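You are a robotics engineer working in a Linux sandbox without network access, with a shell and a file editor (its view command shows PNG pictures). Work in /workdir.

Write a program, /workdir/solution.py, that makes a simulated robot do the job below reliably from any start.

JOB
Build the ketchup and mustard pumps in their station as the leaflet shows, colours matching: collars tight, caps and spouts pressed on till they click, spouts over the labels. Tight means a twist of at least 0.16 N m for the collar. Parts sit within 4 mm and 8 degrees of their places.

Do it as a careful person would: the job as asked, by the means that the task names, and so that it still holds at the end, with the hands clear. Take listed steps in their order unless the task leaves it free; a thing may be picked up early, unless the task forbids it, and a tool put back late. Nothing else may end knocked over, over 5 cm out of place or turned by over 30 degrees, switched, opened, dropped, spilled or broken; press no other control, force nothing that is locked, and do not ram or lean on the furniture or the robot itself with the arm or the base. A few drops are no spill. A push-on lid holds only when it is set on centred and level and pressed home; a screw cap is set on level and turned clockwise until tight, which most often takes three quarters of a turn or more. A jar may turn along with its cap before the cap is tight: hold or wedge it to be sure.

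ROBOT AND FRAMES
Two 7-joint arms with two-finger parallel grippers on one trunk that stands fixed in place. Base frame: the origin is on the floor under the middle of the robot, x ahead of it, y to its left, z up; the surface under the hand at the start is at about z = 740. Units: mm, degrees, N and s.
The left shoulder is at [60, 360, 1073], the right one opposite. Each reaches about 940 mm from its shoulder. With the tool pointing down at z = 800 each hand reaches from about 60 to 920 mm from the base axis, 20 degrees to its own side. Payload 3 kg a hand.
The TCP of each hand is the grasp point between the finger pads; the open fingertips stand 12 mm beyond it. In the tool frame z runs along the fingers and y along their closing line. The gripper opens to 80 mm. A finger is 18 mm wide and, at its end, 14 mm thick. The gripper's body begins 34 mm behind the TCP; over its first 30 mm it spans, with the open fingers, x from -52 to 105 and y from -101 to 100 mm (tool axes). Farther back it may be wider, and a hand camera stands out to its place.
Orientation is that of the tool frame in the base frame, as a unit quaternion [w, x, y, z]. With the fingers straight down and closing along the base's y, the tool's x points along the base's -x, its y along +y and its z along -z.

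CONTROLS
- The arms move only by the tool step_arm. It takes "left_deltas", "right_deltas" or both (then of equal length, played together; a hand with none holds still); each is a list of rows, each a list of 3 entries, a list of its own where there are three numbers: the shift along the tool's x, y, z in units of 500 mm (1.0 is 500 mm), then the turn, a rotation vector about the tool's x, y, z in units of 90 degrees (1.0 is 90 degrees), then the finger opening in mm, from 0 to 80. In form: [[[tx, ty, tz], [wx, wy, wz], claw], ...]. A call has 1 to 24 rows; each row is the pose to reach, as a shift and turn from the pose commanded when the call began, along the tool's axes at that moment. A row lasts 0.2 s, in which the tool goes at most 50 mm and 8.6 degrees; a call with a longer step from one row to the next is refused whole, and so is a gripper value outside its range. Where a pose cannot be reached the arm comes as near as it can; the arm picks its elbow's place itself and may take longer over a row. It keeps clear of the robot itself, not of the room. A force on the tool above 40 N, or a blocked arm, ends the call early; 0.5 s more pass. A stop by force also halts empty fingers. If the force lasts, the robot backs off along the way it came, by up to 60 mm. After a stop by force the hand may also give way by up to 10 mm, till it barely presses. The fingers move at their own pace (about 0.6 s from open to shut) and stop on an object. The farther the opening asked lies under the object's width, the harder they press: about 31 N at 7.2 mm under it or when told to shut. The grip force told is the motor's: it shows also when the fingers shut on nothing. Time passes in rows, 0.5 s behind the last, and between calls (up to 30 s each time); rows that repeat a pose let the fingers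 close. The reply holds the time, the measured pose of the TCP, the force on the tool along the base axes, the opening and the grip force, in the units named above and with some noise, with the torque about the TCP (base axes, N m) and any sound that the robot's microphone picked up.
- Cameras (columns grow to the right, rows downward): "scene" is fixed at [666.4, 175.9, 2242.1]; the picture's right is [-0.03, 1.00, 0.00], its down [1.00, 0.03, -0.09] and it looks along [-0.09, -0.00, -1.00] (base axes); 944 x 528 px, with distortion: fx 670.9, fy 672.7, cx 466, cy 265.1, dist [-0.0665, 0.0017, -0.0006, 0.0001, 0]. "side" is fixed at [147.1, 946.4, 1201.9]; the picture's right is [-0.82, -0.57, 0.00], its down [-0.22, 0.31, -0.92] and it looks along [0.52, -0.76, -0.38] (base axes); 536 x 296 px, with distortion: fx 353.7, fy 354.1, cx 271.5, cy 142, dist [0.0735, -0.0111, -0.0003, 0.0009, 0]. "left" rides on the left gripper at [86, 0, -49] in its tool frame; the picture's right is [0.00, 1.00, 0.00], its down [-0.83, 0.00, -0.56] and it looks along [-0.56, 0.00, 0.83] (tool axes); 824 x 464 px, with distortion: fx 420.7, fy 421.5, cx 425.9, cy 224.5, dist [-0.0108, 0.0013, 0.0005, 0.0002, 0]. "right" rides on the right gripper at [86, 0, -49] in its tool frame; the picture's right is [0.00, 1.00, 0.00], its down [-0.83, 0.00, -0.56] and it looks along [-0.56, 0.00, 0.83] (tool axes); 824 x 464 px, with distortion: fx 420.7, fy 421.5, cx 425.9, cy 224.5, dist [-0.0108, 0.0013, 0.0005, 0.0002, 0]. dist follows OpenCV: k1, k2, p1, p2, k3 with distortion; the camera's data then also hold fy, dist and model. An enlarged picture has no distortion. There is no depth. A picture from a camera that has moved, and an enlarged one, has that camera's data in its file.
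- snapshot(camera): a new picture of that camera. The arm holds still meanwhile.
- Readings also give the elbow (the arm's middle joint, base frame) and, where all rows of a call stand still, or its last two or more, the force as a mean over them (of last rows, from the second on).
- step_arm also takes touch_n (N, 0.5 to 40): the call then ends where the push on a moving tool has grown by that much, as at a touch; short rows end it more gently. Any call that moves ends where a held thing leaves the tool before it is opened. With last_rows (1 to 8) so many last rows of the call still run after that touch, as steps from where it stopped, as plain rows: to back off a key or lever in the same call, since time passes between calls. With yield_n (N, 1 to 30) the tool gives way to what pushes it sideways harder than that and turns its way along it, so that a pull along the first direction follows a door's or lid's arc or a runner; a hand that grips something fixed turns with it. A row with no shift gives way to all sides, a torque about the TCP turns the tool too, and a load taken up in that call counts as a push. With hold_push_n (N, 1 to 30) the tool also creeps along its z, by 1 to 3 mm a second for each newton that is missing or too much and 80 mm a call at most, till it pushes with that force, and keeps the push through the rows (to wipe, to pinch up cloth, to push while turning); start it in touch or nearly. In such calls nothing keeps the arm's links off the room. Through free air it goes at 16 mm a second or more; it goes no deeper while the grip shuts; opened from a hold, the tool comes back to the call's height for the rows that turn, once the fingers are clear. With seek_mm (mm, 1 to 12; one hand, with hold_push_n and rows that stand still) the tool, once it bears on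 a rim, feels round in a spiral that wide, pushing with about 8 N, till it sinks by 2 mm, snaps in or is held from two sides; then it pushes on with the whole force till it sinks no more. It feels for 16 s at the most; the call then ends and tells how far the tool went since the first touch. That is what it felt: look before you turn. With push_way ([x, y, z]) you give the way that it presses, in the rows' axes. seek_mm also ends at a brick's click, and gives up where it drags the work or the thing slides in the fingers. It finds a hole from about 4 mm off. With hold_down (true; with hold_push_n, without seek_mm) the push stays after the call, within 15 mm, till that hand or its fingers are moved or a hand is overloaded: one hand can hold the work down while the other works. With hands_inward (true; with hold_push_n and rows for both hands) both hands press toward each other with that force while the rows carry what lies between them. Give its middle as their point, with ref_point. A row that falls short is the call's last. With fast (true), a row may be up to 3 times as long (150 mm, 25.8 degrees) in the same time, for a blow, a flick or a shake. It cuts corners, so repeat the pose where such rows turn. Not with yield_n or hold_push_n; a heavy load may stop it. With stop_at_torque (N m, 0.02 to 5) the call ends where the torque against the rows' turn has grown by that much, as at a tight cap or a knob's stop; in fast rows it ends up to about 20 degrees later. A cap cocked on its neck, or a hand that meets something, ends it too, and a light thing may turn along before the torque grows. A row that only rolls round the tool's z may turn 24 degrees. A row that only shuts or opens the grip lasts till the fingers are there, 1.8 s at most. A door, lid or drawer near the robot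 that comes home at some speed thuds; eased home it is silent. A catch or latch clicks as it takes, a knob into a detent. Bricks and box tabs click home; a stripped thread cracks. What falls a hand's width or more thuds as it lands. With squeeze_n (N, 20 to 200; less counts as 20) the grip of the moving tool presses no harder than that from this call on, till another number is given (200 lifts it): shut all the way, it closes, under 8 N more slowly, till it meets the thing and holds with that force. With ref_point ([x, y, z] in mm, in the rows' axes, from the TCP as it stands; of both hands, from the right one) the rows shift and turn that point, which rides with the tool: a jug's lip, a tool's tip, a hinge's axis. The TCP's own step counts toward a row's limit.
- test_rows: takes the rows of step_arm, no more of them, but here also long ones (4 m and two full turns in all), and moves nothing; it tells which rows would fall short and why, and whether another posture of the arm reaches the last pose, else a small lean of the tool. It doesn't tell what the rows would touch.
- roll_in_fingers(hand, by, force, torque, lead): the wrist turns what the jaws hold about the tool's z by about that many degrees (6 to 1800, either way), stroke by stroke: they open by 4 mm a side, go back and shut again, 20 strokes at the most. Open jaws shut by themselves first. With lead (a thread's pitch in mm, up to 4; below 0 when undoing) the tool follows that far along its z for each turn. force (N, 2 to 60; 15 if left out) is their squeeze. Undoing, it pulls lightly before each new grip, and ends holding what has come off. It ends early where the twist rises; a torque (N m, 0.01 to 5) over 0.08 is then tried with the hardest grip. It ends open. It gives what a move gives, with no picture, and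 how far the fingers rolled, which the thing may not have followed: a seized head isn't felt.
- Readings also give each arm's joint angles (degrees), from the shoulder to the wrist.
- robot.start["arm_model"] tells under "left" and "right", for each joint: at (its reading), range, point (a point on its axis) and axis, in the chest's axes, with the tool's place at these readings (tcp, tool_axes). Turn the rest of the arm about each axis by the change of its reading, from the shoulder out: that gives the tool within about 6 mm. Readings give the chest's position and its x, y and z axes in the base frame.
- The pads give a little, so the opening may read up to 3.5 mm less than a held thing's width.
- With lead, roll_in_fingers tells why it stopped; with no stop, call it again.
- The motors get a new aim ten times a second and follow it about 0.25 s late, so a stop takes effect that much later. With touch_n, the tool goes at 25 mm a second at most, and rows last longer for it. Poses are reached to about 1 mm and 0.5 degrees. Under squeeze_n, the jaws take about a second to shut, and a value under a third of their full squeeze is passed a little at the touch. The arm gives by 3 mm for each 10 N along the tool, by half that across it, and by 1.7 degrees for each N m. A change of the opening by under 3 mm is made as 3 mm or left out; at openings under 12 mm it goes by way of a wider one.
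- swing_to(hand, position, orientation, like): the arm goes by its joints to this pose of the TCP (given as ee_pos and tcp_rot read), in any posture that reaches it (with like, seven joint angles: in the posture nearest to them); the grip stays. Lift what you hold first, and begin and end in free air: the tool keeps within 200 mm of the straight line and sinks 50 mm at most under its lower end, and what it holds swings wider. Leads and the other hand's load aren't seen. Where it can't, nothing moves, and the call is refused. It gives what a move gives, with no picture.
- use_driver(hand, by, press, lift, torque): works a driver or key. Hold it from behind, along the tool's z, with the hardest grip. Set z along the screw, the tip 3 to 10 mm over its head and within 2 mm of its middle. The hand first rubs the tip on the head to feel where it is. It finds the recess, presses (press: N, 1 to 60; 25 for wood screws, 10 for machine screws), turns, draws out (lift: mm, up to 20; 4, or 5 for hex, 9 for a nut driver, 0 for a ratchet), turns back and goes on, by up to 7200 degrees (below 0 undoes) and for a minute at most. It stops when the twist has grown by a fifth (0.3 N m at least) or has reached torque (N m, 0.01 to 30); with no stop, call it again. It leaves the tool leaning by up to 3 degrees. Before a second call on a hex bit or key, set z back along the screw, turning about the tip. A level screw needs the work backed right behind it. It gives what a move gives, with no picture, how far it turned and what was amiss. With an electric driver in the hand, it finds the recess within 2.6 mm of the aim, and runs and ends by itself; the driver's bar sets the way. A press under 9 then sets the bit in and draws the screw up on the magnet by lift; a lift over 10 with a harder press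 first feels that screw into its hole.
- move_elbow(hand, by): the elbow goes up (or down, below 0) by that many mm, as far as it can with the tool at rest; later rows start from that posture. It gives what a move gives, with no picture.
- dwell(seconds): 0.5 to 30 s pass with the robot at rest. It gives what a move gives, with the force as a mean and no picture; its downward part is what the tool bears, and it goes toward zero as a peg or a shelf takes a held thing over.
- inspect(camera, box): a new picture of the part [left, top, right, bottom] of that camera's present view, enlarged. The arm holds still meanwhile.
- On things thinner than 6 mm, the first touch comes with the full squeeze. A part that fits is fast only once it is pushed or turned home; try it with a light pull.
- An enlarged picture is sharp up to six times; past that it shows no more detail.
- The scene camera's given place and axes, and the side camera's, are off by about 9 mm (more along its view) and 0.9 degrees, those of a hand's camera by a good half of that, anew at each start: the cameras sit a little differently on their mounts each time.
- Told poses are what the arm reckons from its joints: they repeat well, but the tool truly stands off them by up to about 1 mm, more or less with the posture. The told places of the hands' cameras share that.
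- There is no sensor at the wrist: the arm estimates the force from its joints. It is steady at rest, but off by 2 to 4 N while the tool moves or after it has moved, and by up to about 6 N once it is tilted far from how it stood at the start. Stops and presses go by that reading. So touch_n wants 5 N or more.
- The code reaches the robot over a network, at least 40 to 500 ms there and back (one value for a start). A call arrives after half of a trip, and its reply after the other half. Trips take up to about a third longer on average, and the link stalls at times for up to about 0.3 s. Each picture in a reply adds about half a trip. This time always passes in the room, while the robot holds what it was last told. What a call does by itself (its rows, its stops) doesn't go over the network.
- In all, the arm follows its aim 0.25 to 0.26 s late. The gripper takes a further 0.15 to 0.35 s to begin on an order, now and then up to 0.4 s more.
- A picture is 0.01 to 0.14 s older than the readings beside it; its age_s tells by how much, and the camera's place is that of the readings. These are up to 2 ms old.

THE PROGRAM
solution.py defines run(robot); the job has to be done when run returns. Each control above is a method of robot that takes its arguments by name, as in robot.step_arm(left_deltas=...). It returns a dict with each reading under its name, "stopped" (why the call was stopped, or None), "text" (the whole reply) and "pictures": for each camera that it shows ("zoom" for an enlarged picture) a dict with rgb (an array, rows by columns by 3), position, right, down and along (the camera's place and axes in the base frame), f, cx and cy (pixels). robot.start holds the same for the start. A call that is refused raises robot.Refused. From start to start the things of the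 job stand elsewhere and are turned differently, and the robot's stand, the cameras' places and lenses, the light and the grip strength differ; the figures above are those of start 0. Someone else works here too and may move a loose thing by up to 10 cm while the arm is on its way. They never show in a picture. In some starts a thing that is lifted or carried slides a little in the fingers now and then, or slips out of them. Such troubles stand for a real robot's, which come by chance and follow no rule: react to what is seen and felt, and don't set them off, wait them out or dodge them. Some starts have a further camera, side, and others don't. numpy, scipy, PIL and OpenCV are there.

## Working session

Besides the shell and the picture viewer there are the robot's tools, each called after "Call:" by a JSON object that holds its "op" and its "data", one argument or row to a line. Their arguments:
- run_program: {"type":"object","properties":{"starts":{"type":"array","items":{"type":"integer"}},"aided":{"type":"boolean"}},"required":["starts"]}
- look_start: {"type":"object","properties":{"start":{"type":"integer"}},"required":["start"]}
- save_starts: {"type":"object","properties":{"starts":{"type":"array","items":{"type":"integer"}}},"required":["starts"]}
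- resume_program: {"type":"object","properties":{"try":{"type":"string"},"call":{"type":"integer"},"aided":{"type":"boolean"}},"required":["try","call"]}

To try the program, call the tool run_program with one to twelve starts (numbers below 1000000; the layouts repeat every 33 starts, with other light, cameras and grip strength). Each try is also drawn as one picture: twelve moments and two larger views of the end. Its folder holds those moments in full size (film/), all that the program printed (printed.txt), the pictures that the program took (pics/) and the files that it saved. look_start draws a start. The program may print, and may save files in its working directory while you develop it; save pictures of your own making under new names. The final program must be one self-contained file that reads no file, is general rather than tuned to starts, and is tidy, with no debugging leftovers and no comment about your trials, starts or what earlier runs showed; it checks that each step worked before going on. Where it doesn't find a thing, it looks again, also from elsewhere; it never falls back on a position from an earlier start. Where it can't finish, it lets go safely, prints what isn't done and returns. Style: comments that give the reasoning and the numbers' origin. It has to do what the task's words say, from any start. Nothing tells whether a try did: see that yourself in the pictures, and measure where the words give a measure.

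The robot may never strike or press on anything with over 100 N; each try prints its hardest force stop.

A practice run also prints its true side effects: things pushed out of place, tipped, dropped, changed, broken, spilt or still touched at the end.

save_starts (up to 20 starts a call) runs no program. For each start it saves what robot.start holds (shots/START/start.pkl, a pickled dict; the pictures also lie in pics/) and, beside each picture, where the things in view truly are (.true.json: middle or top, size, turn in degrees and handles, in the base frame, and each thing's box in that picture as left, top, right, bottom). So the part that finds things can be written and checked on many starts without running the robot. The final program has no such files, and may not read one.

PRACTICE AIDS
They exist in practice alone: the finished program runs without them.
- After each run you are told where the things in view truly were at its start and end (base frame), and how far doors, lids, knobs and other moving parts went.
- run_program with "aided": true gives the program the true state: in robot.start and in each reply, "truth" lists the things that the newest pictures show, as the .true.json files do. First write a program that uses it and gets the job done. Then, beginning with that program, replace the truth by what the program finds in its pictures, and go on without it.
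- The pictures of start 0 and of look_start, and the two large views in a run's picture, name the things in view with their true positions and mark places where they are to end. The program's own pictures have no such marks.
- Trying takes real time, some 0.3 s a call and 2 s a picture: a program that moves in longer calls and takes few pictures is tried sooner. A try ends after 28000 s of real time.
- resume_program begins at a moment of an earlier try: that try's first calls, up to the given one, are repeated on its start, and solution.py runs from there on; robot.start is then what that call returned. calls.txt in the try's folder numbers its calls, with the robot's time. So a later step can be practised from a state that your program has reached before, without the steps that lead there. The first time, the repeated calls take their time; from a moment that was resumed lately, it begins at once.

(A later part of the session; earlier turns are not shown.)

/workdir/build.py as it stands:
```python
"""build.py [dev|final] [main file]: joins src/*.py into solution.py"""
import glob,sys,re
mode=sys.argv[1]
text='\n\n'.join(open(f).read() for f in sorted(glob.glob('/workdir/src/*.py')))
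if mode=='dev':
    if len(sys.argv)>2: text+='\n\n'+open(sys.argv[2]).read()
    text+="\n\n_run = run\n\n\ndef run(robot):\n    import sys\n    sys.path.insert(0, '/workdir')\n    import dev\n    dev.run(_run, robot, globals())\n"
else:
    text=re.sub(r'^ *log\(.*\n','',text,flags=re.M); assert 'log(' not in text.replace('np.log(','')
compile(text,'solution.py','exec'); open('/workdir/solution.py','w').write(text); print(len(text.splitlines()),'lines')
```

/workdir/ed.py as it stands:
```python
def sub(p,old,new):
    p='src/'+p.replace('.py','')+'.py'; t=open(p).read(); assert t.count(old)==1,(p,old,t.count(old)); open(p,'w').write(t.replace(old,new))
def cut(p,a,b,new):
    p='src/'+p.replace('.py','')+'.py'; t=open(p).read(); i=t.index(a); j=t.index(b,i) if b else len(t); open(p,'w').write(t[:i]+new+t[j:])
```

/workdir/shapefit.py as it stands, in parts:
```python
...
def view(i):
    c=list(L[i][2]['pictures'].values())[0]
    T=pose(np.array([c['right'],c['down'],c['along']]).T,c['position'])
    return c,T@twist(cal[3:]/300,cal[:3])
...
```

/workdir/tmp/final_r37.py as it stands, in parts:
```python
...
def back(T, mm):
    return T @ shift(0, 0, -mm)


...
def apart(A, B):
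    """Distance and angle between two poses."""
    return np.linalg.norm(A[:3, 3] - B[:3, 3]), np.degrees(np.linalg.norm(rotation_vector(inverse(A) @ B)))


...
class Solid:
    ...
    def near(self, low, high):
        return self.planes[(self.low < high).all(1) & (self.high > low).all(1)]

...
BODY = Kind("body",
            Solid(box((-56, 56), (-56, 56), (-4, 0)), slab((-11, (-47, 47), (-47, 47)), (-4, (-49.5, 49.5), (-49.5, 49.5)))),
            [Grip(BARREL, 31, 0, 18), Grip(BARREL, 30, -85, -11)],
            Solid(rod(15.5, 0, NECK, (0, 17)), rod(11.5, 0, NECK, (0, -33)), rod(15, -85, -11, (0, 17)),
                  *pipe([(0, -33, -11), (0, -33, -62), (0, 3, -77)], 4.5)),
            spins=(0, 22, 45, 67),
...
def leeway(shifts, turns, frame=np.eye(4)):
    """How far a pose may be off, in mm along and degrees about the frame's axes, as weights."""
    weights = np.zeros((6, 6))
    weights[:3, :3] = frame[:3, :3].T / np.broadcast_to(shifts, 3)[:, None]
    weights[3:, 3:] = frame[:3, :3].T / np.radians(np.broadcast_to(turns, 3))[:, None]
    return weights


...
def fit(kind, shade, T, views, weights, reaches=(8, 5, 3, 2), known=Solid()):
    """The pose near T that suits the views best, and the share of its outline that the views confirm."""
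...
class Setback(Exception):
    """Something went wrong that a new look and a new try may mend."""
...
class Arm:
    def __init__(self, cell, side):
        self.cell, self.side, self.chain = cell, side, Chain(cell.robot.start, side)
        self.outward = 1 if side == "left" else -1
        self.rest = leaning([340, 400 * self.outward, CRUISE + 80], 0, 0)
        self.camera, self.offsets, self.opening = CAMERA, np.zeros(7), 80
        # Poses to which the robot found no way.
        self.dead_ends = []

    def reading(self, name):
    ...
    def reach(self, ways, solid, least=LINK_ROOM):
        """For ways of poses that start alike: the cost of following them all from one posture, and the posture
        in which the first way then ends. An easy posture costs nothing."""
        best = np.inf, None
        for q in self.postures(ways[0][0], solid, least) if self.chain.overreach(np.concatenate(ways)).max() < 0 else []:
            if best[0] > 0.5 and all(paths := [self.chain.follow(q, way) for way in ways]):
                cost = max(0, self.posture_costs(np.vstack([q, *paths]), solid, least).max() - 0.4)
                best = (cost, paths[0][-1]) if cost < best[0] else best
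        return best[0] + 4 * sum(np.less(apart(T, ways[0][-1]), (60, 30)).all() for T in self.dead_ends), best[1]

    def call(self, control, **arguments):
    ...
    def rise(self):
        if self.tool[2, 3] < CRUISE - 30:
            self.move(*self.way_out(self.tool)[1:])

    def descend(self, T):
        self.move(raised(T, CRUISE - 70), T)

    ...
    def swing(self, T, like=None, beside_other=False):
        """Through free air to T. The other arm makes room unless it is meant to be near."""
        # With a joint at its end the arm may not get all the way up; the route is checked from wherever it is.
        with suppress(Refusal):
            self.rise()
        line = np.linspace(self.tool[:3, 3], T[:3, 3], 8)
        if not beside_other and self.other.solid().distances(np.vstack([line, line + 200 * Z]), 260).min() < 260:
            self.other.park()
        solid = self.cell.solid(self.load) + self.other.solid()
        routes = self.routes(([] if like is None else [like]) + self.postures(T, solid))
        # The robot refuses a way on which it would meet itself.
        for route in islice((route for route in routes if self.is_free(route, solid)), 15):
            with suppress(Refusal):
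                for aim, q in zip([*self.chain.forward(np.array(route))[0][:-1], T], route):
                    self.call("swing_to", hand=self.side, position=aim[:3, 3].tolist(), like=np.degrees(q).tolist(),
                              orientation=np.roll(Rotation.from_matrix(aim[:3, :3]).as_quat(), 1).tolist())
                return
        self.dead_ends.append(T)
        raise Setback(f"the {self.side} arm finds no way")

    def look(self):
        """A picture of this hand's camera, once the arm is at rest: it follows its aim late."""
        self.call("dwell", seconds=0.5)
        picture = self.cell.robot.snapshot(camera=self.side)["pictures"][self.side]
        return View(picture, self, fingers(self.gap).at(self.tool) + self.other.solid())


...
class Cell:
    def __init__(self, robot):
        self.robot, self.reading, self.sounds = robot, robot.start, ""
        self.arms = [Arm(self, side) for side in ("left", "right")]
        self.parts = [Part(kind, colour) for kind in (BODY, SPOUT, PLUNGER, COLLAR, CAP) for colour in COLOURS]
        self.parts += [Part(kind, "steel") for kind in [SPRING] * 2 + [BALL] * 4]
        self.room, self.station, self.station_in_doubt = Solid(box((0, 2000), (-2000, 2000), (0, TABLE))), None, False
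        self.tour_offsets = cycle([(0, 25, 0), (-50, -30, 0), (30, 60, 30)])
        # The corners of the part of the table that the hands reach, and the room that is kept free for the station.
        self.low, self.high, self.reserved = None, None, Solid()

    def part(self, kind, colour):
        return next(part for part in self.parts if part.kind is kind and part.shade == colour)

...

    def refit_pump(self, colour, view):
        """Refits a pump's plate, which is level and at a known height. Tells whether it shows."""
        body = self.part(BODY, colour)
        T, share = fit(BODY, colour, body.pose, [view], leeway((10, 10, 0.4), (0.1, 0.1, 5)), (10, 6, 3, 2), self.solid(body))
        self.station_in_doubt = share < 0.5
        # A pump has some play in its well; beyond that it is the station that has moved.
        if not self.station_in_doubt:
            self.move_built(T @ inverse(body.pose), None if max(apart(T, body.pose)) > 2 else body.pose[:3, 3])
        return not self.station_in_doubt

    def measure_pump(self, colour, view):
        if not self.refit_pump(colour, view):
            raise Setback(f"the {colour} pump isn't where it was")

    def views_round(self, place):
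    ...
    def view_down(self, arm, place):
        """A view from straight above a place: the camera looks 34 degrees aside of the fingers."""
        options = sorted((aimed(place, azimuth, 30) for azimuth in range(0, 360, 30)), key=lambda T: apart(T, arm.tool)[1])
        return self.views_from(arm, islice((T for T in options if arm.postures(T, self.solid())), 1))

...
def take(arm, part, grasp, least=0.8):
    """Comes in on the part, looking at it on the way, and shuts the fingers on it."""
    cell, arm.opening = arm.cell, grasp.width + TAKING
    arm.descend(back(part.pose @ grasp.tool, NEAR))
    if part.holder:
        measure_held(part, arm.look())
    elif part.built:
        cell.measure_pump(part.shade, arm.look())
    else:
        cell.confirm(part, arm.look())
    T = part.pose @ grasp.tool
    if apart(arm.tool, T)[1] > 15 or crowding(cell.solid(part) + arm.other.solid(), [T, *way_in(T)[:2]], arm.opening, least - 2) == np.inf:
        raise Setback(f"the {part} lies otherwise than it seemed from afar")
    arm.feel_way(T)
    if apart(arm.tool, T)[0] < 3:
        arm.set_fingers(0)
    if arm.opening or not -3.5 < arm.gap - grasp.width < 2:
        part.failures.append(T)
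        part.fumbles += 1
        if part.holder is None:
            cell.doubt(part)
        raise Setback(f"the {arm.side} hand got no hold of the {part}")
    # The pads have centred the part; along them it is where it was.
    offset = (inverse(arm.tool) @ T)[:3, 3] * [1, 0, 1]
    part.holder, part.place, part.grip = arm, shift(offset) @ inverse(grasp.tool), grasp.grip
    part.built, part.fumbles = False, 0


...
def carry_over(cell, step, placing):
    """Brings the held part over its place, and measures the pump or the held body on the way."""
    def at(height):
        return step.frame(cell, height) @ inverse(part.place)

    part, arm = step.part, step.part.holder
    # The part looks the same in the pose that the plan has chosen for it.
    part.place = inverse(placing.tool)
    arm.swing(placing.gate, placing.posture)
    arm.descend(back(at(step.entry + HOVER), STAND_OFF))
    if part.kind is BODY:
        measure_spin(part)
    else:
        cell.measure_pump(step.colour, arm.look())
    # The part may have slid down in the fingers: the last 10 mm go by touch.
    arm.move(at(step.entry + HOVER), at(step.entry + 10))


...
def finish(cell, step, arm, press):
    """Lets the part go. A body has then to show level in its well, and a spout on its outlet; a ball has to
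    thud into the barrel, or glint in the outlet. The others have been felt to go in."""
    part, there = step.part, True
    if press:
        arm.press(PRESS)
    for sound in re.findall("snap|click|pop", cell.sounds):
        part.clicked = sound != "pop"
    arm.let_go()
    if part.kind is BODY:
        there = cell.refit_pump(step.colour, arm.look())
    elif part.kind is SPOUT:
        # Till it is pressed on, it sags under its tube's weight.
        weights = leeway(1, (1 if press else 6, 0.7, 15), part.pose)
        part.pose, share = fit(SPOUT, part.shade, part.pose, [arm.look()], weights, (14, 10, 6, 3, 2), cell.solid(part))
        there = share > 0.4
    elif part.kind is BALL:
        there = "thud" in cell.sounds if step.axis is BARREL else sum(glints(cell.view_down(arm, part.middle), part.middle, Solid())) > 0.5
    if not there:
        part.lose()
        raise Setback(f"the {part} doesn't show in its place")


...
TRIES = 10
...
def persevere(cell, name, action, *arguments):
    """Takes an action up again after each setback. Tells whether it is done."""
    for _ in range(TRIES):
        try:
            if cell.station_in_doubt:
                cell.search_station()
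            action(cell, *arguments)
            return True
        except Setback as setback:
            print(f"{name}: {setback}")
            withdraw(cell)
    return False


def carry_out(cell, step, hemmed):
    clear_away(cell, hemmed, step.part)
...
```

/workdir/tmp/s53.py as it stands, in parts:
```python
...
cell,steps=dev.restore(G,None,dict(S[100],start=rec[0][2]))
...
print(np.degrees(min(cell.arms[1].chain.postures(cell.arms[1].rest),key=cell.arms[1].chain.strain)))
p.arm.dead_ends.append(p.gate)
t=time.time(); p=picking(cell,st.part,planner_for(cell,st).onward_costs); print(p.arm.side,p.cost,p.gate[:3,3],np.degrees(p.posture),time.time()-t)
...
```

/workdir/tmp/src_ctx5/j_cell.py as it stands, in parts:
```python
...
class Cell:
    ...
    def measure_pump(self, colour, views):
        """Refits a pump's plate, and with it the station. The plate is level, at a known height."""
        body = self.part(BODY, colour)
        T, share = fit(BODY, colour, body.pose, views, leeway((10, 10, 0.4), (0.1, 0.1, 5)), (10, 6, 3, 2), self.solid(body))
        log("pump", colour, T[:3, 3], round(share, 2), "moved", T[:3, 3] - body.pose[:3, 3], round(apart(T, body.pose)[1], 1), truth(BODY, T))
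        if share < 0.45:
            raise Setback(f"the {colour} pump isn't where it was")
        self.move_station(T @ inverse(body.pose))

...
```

View /workdir/tmp/m.png

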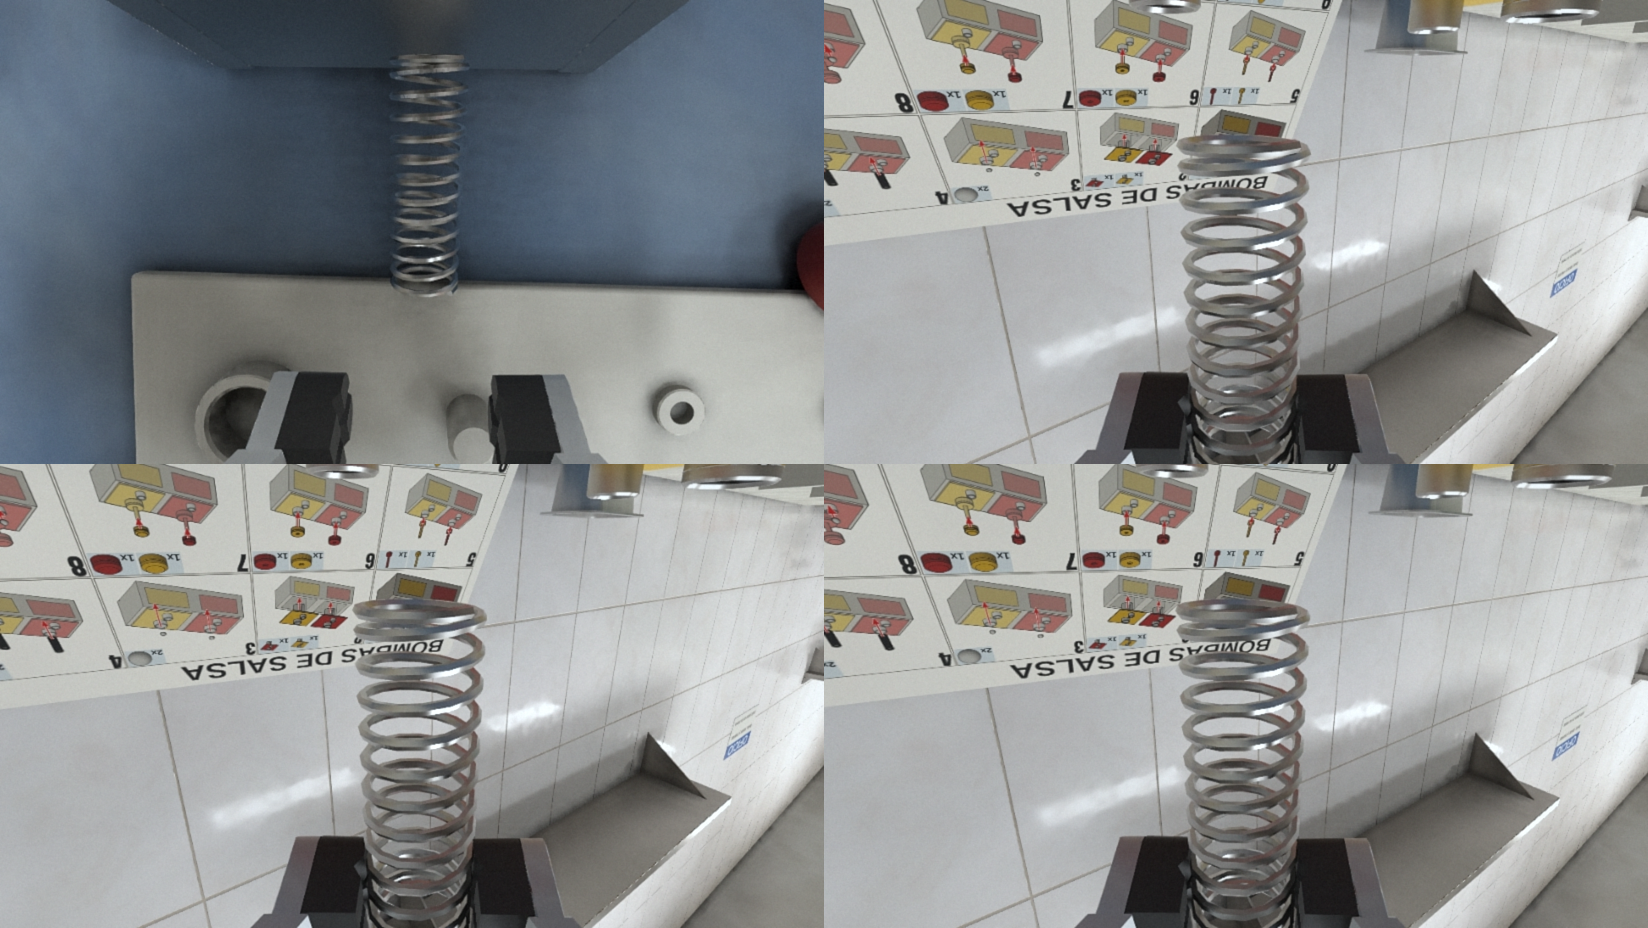

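```bash
cd /workdir; python - <<'E'
from ed import *
sub('j_cell','''    def refit_pump(self, colour, view):''','''    def refit_pump(self, colour, views):''')
sub('j_cell','''fit(BODY, colour, body.pose, [view], leeway((10, 10, 0.4)''','''fit(BODY, colour, body.pose, views, leeway((10, 10, 0.4)''')
sub('j_cell','''    def measure_pump(self, colour, view):
        if not self.refit_pump(colour, view):
            raise Setback(f"the {colour} pump isn't where it was")
''','''    def measure_pump(self, colour, arm):
        """Refits a pump in this hand's view. A hand that leans far back looks past the pump: it goes up for a view
        from above, and comes back."""
        if not self.refit_pump(colour, [arm.look()]):
            T = arm.tool
            arm.rise()
            gate, posture = arm.tool, arm.posture
            if not self.refit_pump(colour, self.view_down(arm, self.part(BODY, colour).middle)):
                raise Setback(f"the {colour} pump isn't where it was")
            arm.swing(gate, posture)
            arm.descend(T)
''')
sub('l_handling','cell.measure_pump(part.shade, arm.look())','cell.measure_pump(part.shade, arm)')
sub('l_handling','cell.measure_pump(step.colour, arm.look())','cell.measure_pump(step.colour, arm)')
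sub('m_screwing','cell.measure_pump(step.colour, arm.look())','cell.measure_pump(step.colour, arm)')
sub('l_handling','there = cell.refit_pump(step.colour, arm.look())','there = cell.refit_pump(step.colour, [arm.look()]) or cell.refit_pump(step.colour, cell.view_down(arm, part.middle))')
E
grep -n "swing(" src/*.py | cut -c1-170; grep -h "PRINT" runs/03[0-6]_start*/log.txt | sed -E 's/^[^]]*\] PRINT //; s/^[^:]*: //; s/(red|yellow|steel) //; s/(left|right) //' | cut -c1-70 | sort | uniq -c | sort -rn | head -40
```

```text
src/i_arm.py:213:            self.swing(self.rest, beside_other=True)
src/i_arm.py:235:    def swing(self, T, like=None, beside_other=False):
src/j_cell.py:93:                arm.swing(T)
src/j_cell.py:179:            arm.swing(gate, posture)
src/l_handling.py:64:    plan.arm.swing(plan.gate, plan.posture)
src/l_handling.py:72:    arm.swing(plan.gate, plan.posture)
src/l_handling.py:96:    giver.swing(plan.pose @ inverse(part.place), plan.giving)
src/l_handling.py:97:    taker.swing(back(part.pose @ plan.grasp.tool, FAR), plan.taking, beside_other=True)
src/l_handling.py:114:    arm.swing(plan.gate, plan.posture)
src/l_handling.py:131:    arm.swing(placing.gate, placing.posture)
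src/m_screwing.py:52:    arm.swing(plan.gate, plan.posture)
src/m_tidying.py:106:    arm.swing(plan.gate, plan.posture)
     36 Both pumps are built.
     19 no hand gets at the ball
     17 the ball is nowhere to be seen
     12 the spout has to be taken anew
     11 the spring isn't where it was
     10 the ball doesn't show in its place
     10 the arm finds no way
      9 the spout didn't click
      9 the fingers got no hold of the collar
      8 the hand got no hold of the ball
      8 no hand gets at the spring
      6 the spring is nowhere to be seen
      6 the hand got no hold of the spring
      6 the hand got no hold of the plunger
      6 the ball isn't where it was
      5 the body is nowhere to be seen
      5 the arm met something
      4 the spring slipped out of the hand
      4 the spout lies otherwise than it seemed from afar
      4 the collar doesn't run down its thread
      4 the cap slipped out of the hand
      4 the body slipped out of the hand
      4 the body has to be taken anew
      4 no hand gets at the cap
      4 no hand gets at the body
      3 the cap has to be taken anew
      2 the spring didn't go in
      2 the robot refused a move: row 1 steps farther than a row can; nothing 
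      2 the plunger is nowhere to be seen
      2 the plunger had to be pushed out of a corner
      2 the hand got no hold of the spout
      2 the hand got no hold of the cap
      2 the cap isn't where it was
      2 the cap is nowhere to be seen
      2 the cap didn't go in
      2 the body didn't go in
      2 the ball has to be taken anew
      2 the arm fell short
      2 pump's spring, red pump's plunger, yellow pump's plunger, red pump's c
      2 pump's outlet ball, red pump's spout, yellow pump's spout
```

```bash
cd /workdir; cat src/g_finding.py | sed -n 1,204p
```

```text
# ----------------------------------------------------------------------------------------------
# Finding things without a guess.
# ----------------------------------------------------------------------------------------------


def match_drawing(layer, grid, points, signs, yaws):
    """The place and yaw at which the layer is brightest under the drawing's points of sign +1 and darkest
    under those of sign -1, and that contrast."""
    weights = signs / np.where(signs > 0, np.sum(signs > 0), np.sum(signs < 0))
    half = int(np.linalg.norm(points, axis=1).max() / grid.cell) + 1
    soft = np.pad(cv2.GaussianBlur(layer, (0, 0), 4 / grid.cell), half)
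    trials = []
    for yaw in yaws:
        stencil = np.zeros((2 * half + 1,) * 2, np.float32)
        np.add.at(stencil, tuple(np.round(points @ turn(Z, yaw)[:2, :2].T / grid.cell).astype(int).T + half), weights)
        _, value, _, cell = cv2.minMaxLoc(cv2.matchTemplate(soft, stencil, cv2.TM_CCORR))
        trials.append((value, *grid.places(cell[::-1]), yaw))

    def contrast(guess):
        cells = (points @ turn(Z, guess[2])[:2, :2].T + guess[:2] - grid.low[:2]) / grid.cell
        return map_coordinates(layer, cells.T, order=1) @ weights

    guess = np.array(max(trials)[1:])
    best = minimize(lambda g: -contrast(g), guess, method="Nelder-Mead",
                    options=dict(initial_simplex=guess + np.vstack([np.zeros(3), np.diag([3, 3, 1.5])]), xatol=0.02))
    return shift(*best.x[:2], grid.low[2]) @ turn(Z, best.x[2]), -best.fun


def frames(*rectangles):
    """Points round rectangles that are given by x and y range, sign last; and each point's sign."""
    lines = [evenly(box(x, y, (0, 0))[0, [0, 1, 2, 3, 0], :2], 3) for x, y, _ in rectangles]
    return np.vstack(lines), np.repeat([r[2] for r in rectangles], [len(line) for line in lines])


def level(views, shade, low, high, z, cell=2, known=Solid()):
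    """One level of votes, and its grid."""
    grid = Grid((*low[:2], z), (*high[:2], z), cell)
    return grid.vote(views, shade, known)[..., 0], grid


def find_station(views, low, high, least=0.28):
    """The station by the outer edge of its top, turned so that the labels fit; None if that edge has too little
    contrast. An empty station gives about 0.5, one with pumps in it 0.2."""
    edges, grid = level(views, "edge", low, high, STATION_TOP, 1.5)
    # An edge at this very height leaves a thin line; all else leaves broad smears, which the top-hat filter drops.
    lines = cv2.morphologyEx(edges, cv2.MORPH_TOPHAT, np.ones((5, 5)))
    drawing = frames(((-132, 132), (-62, 62), 1), ((-140, 140), (-70, 70), -1), ((-4, 4), (-50, 50), -1))
    T, contrast = match_drawing(lines, grid, *drawing, range(0, 180, 3))

    def labels_seen(T):
        seen = 0
        for colour, x in WELLS.items():
            points = apply(T, np.mgrid[x - 35:x + 35:8j, -62:-61, -55:-30:4j].reshape(3, -1).T)
            for view in views:
                pixels = view.project(points)[0]
                if apply(inverse(T), view.eye)[1] < -62:
                    seen += np.sum(lookup(view.shade(colour, points[0]), pixels[None])[0] * view.covers(pixels))
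        return seen

    return max(T, T @ turn(Z, 180), key=labels_seen) if contrast > least else None


def find_furniture(views, low, high):
    """The table's extent, and the solid of the table and all that stands on and round it for good.

    The racks and the leaflet stand out against the table's blue. A can and a pan take up its far
    corners, and there may be a wall behind any edge but the near one.
    """
    blue, grid = level(views, "blue", low, high, TABLE)
    labels = cv2.connectedComponents(cv2.morphologyEx((blue > 0.5).astype(np.uint8), cv2.MORPH_OPEN, np.ones((3, 3))))[1]
    top = grid.places(np.argwhere(np.isin(labels, np.flatnonzero(np.bincount(labels.flat) > 2000)[1:])))
    low, high = np.percentile(top, [0.2, 99.8], axis=0)

    def footprint(z, length, width, x, y):
        blue, grid = level(views, "blue", (x[0], y[0]), (x[1], y[1]), z)
        drawing = frames(*(((-length / 2 - d, length / 2 + d), (-width / 2 - d, width / 2 + d), np.sign(d)) for d in (-40, -8, -2, 2, 8)))
        return match_drawing(blue, grid, *drawing, range(-45, 45, 3))[0]

    rack = [RACK_PLATE, *RACK_FITTINGS]
    furniture = LEAFLET.at(footprint(TABLE, 192, 420, (high[0] - 300, high[0]), (low[1], high[1])))
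    for side, y in (1, (0, high[1])), (-1, (low[1], 50)):
        furniture += Solid(*(piece * [1, side, 1] for piece in rack)).at(footprint(RACK_TOP, 280, 240, (low[0], high[0] - 150), y))
    far = (high[0] - 190, high[0])
    return low, high, furniture + Solid(box((low[0] - 5, 2000), (-2000, 2000), (0, TABLE)),
                                        box(far, (low[1], low[1] + 200), (TABLE, TABLE + 160)),
                                        box(far, (high[1] - 235, high[1]), (TABLE, TABLE + 110)),
                                        box((high[0], 2000), (-2000, 2000), (0, 2000)),
                                        box((low[0], 2000), (-2000, low[1] - 10), (0, 2000)),
                                        box((low[0], 2000), (high[1] + 10, 2000), (0, TABLE + 200)))


def guesses(kind, votes, grid, count):
    """Different poses in which the kind fills voted cells and has empty ones round it: the best upright
    one, then the best of any turn."""
    # The votes are compared with the part's own cells, both blurred so that a rough turn will do.
    own = Grid(kind.shown.low.min(0) - 12, kind.shown.high.max(0) + 12, grid.cell)
    places = own.places(np.argwhere(np.ones(own.shape)))
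    ideal = gaussian_filter(ramp(-kind.shown.distances(places), -2, 2).reshape(own.shape), 1.2).ravel()
    chance = ideal * np.linalg.norm(places - kind.middle, axis=1) ** (3 if kind is BODY else 1.5)
    sample = np.random.default_rng(0).choice(len(places), 100, replace=False, p=chance / chance.sum())
    places, ideal = places[sample], ideal[sample, None].astype(np.float32)
    margin = 100 // grid.cell
    blurred = np.pad(gaussian_filter(ramp(votes, 0.55, 0.85), 1.2), margin)
    strides = np.array(blurred.strides) // blurred.itemsize
    cells = np.argwhere(votes > 0.65)
    crowding = gaussian_filter(votes * (votes > 0.65), (25 if kind is BODY else 3) / grid.cell, mode="constant")[tuple(cells.T)]
    cells = cells[np.argsort(-crowding)[:4000:4 if kind is BODY else 3]]
    # Directions spread evenly over the sphere by the golden angle; the body's plate is alike on both sides.
    ups = 300 if kind is BODY else 100
    tilts = [np.eye(4)] + [turn(Z, 137.5 * k) @ turn(Y, np.degrees(np.arccos(1 - (2 * k + 1) / ups))) for k in range(ups)]
    turns = [tilt @ turn(Z, spin) @ shift(-kind.middle) for tilt in tilts[:ups // 2 if kind is BODY else None] for spin in kind.spins]
    starts, scores = (cells + margin) @ strides, []
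    for R in turns:
        excess = blurred.ravel()[starts + (np.round(apply(R, places) / grid.cell).astype(int) @ strides)[:, None]] - ideal
        # Where few views meet, the votes are fatter than the part; too little weighs more than too much.
        scores.append(np.exp(-np.mean(np.maximum(0.3 * excess, -excess) ** 2, 0) / np.mean(ideal ** 2)))
    scores, chosen = np.array(scores), []
    tips = np.array([apply(R, [kind.middle + 30 * Z, kind.shown.pieces[-1].mean((0, 1))]) for R in turns])
    while len(chosen) < count and scores.any():
        among = scores if chosen else scores[:len(kind.spins)]
        r, c = np.unravel_index(np.argmax(among), among.shape)
        chosen.append(shift(grid.places(cells[c])) @ turns[r])
        close = np.linalg.norm(cells - cells[c], axis=1) * grid.cell < 20
        scores[:, close] *= np.where(np.linalg.norm(tips - tips[r], axis=2).max(1) < 15, 0, 0.95)[:, None]
    return chosen


def right_way_round(kind, shade, T, views, known):
    """Of the poses that have nearly this outline, the one whose marks show best; and its share."""
    rivals = [fit(kind, shade, T @ other, views, leeway(30, 40), (6, 4, 3, 2), known) for other in (np.eye(4), *kind.alike)]

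    def likelihood(T, share):
        # Parts lie upside down only after a fall.
        return share + (0.4 * marks_seen(kind, shade, T, views, known) + 0.03 * T[2, 2]) * bool(kind.alike) - (not has_room(kind, T, known))

    return max(rivals, key=lambda rival: likelihood(*rival))


def at_rest(kind, shade, T, views, known):
    """A spring's pose as it can rest on what is under it, and its share. The views tell little of its height."""
    for _ in range(2):
        T = rested(kind, T, 15)
        # What it overlaps by less than 2 mm is beside it, and so is what a lying one overlaps by 7 mm of its end.
        ends = apply(T, kind.solid.pieces[0].reshape(-1, 3) * [1, 1, 0.85 + 0.15 * abs(T[2, 2])])
        fall = next((mm for mm in range(-15, 200) if known.distances(ends - (mm + 2.5) * Z, 1).min() < -2), 0)
        T, share = fit(kind, shade, up(T, -fall), views, leeway((30, 30, 0.2), (1, 1, 40) if abs(T[2, 2]) > 0.99 else 40), (6, 4, 3, 2), known)
    return T, share


def has_room(kind, T, known):
    """Whether the pose leaves all else in peace, within the errors of a far view."""
    cores = np.array([piece.mean((0, 1)) for piece in kind.solid.pieces])
    return known.distances(apply(T, cores)).min() > -1 and known.distances(apply(T, kind.skin)).min() > -6


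def find_parts(wanted, shade, views, grid, known):
    """Poses for the wanted kinds of one shade, as far as they show: triples of kind, pose and share.

    A small part fits into the cells of a larger one, so each round takes its finds out of the votes.
    """
    wanted, found = list(wanted), []
    for least in (0.5, 0.42, 0.35) if shade == "steel" else (0.78, 0.65, 0.5):
        if not wanted:
            break
        votes = grid.vote(views, shade, known)
        cells = np.argwhere(votes > 0.3)
        votes[tuple(cells[distances_in_lots(known, grid.places(cells)) < 2].T)] = 0
        trials = [(kind, *fit(kind, shade, T, views, leeway(30, 40), (20, 20, 14, 8, 5, 3) if kind is BODY else (10, 8, 5, 3), known))
                  for kind in dict.fromkeys(wanted) for T in guesses(kind, votes, grid, 5)]
        # Most parts stand upright, and a squat one may have been fitted on its side.
        trials += [(kind, *fit(kind, shade, shift(apply(T, kind.middle) - kind.middle), views, leeway(30, 10), (6, 4, 3), known))
                   for kind, T, share in trials if kind in (COLLAR, CAP) and share > 0.5 and T[2, 2] < 0.98]
        for kind, T, share in sorted(trials, key=lambda trial: -trial[2]):
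            if kind in wanted and share > least - 0.1 and known.distances(apply(T, [kind.middle]))[0] > 0:
                T, share = (at_rest if kind is SPRING else right_way_round)(kind, shade, T, views, known)
                if share > least and has_room(kind, T, known):
                    wanted.remove(kind)
                    found.append((kind, T, share))
                    known += kind.solid.at(T, shade)
    return found


def distances_in_lots(solid, points):
    return np.concatenate([np.zeros(0)] + [solid.distances(points[k:k + 2000]) for k in range(0, len(points), 2000)])


def find_balls(count, views, low, high, known):
    """Poses and scores of balls that rest on the table, a rack, the station or a pump's plate."""
    trials = []
    for floor in TABLE, RACK_TOP, STATION_TOP, STATION_TOP + 5:
        edges, grid = level(views, "edge", low, high, floor + 7, 2, known)
        blobs = cv2.GaussianBlur(edges, (0, 0), 2) - cv2.GaussianBlur(edges, (0, 0), 6)
        # A ball gives 0.25 or more. Beside a rack, it is only a bulge on the line that the plate's edge leaves.
        cells = np.argwhere(blobs > 0.17)
        centres = grid.places(np.c_[cells, np.zeros(len(cells))])
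        blobs[tuple(cells[(distances_in_lots(known, centres) < 5) | (distances_in_lots(known, centres - 9 * Z) >= 0)].T)] = 0
        peaks = (blobs == cv2.dilate(blobs, np.ones((5, 5))))[tuple(cells.T)] & (blobs[tuple(cells.T)] > 0)
        trials += [fit_ball(centre, views, known, 7) for centre in centres[peaks]]
    found = []
    for T, score in sorted(trials, key=lambda trial: -trial[1]):
        if len(found) < count and score > 0.44 and known.distances(T[None, :3, 3])[0] > 3:
            found.append((BALL, T, score))
            known += BALL.solid.at(T)
    return found
```

```bash
cd /workdir; python - <<'E'
from ed import *
sub('i_arm','''        # Poses to which the robot found no way.
        self.dead_ends = []
''','')
sub('i_arm','''        return best[0] + 4 * sum(np.less(apart(T, ways[0][-1]), (60, 30)).all() for T in self.dead_ends), best[1]
''','''        dead_ends = sum(arm is self and np.less(apart(T, ways[0][-1]), (60, 30)).all() for arm, T in self.cell.dead_ends)
        return best[0] + 4 * dead_ends, best[1]
''')
sub('i_arm','''        self.dead_ends.append(T)
''','''        self.cell.dead_ends.append((self, T))
''')
sub('i_arm','''        """Through free air to T. The other arm makes room unless it is meant to be near."""
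''','''        """Through free air to T, in the planned posture if there is one. The other arm makes room unless it is meant to be near."""
        if like is not None:
            self.cell.last_gate = self, T
''')
sub('j_cell','''        self.low, self.high, self.reserved = None, None, Solid()
''','''        self.low, self.high, self.reserved = None, None, Solid()
        # A gate is the pose from which a hand sets out on a plan. These are arms with gates: the last one, and those that led nowhere.
        self.last_gate, self.dead_ends = (None, None), []
''')
sub('n_job','''    for _ in range(TRIES):
        try:''','''    setbacks, cell.dead_ends = [], []
    for _ in range(TRIES):
        try:''')
sub('n_job','''            print(f"{name}: {setback}")
''','''            print(f"{name}: {setback}")
            # A setback that comes again is no mischance: the next plan is to differ.
            if str(setback) in setbacks:
                cell.dead_ends.append(cell.last_gate)
            setbacks.append(str(setback))
''')
E
sed -i 's/p.arm.dead_ends.append(p.gate)/cell.dead_ends.append((p.arm,p.gate))/; /^for f,k,l in grep/,$d' tmp/s53.py; python tmp/s53.py; python build.py dev; cp -r src tmp/src_r38
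```

```text
left 2.375526598623803 [ 527.2 -214.  1040. ] [ 44.4  26.9  13.   93.4 -49.1  47.2 -43.9] 11.395143508911133
[ -3.4 -52.   -3.7 154.9  -3.   77.1  -5. ]
left 2.8102212237010544 [ 527.2 -214.  1040. ] [111.4  59.  -75.7  94.3  39.7  43.1  86.4] 18.694100618362427
2412 lines
```

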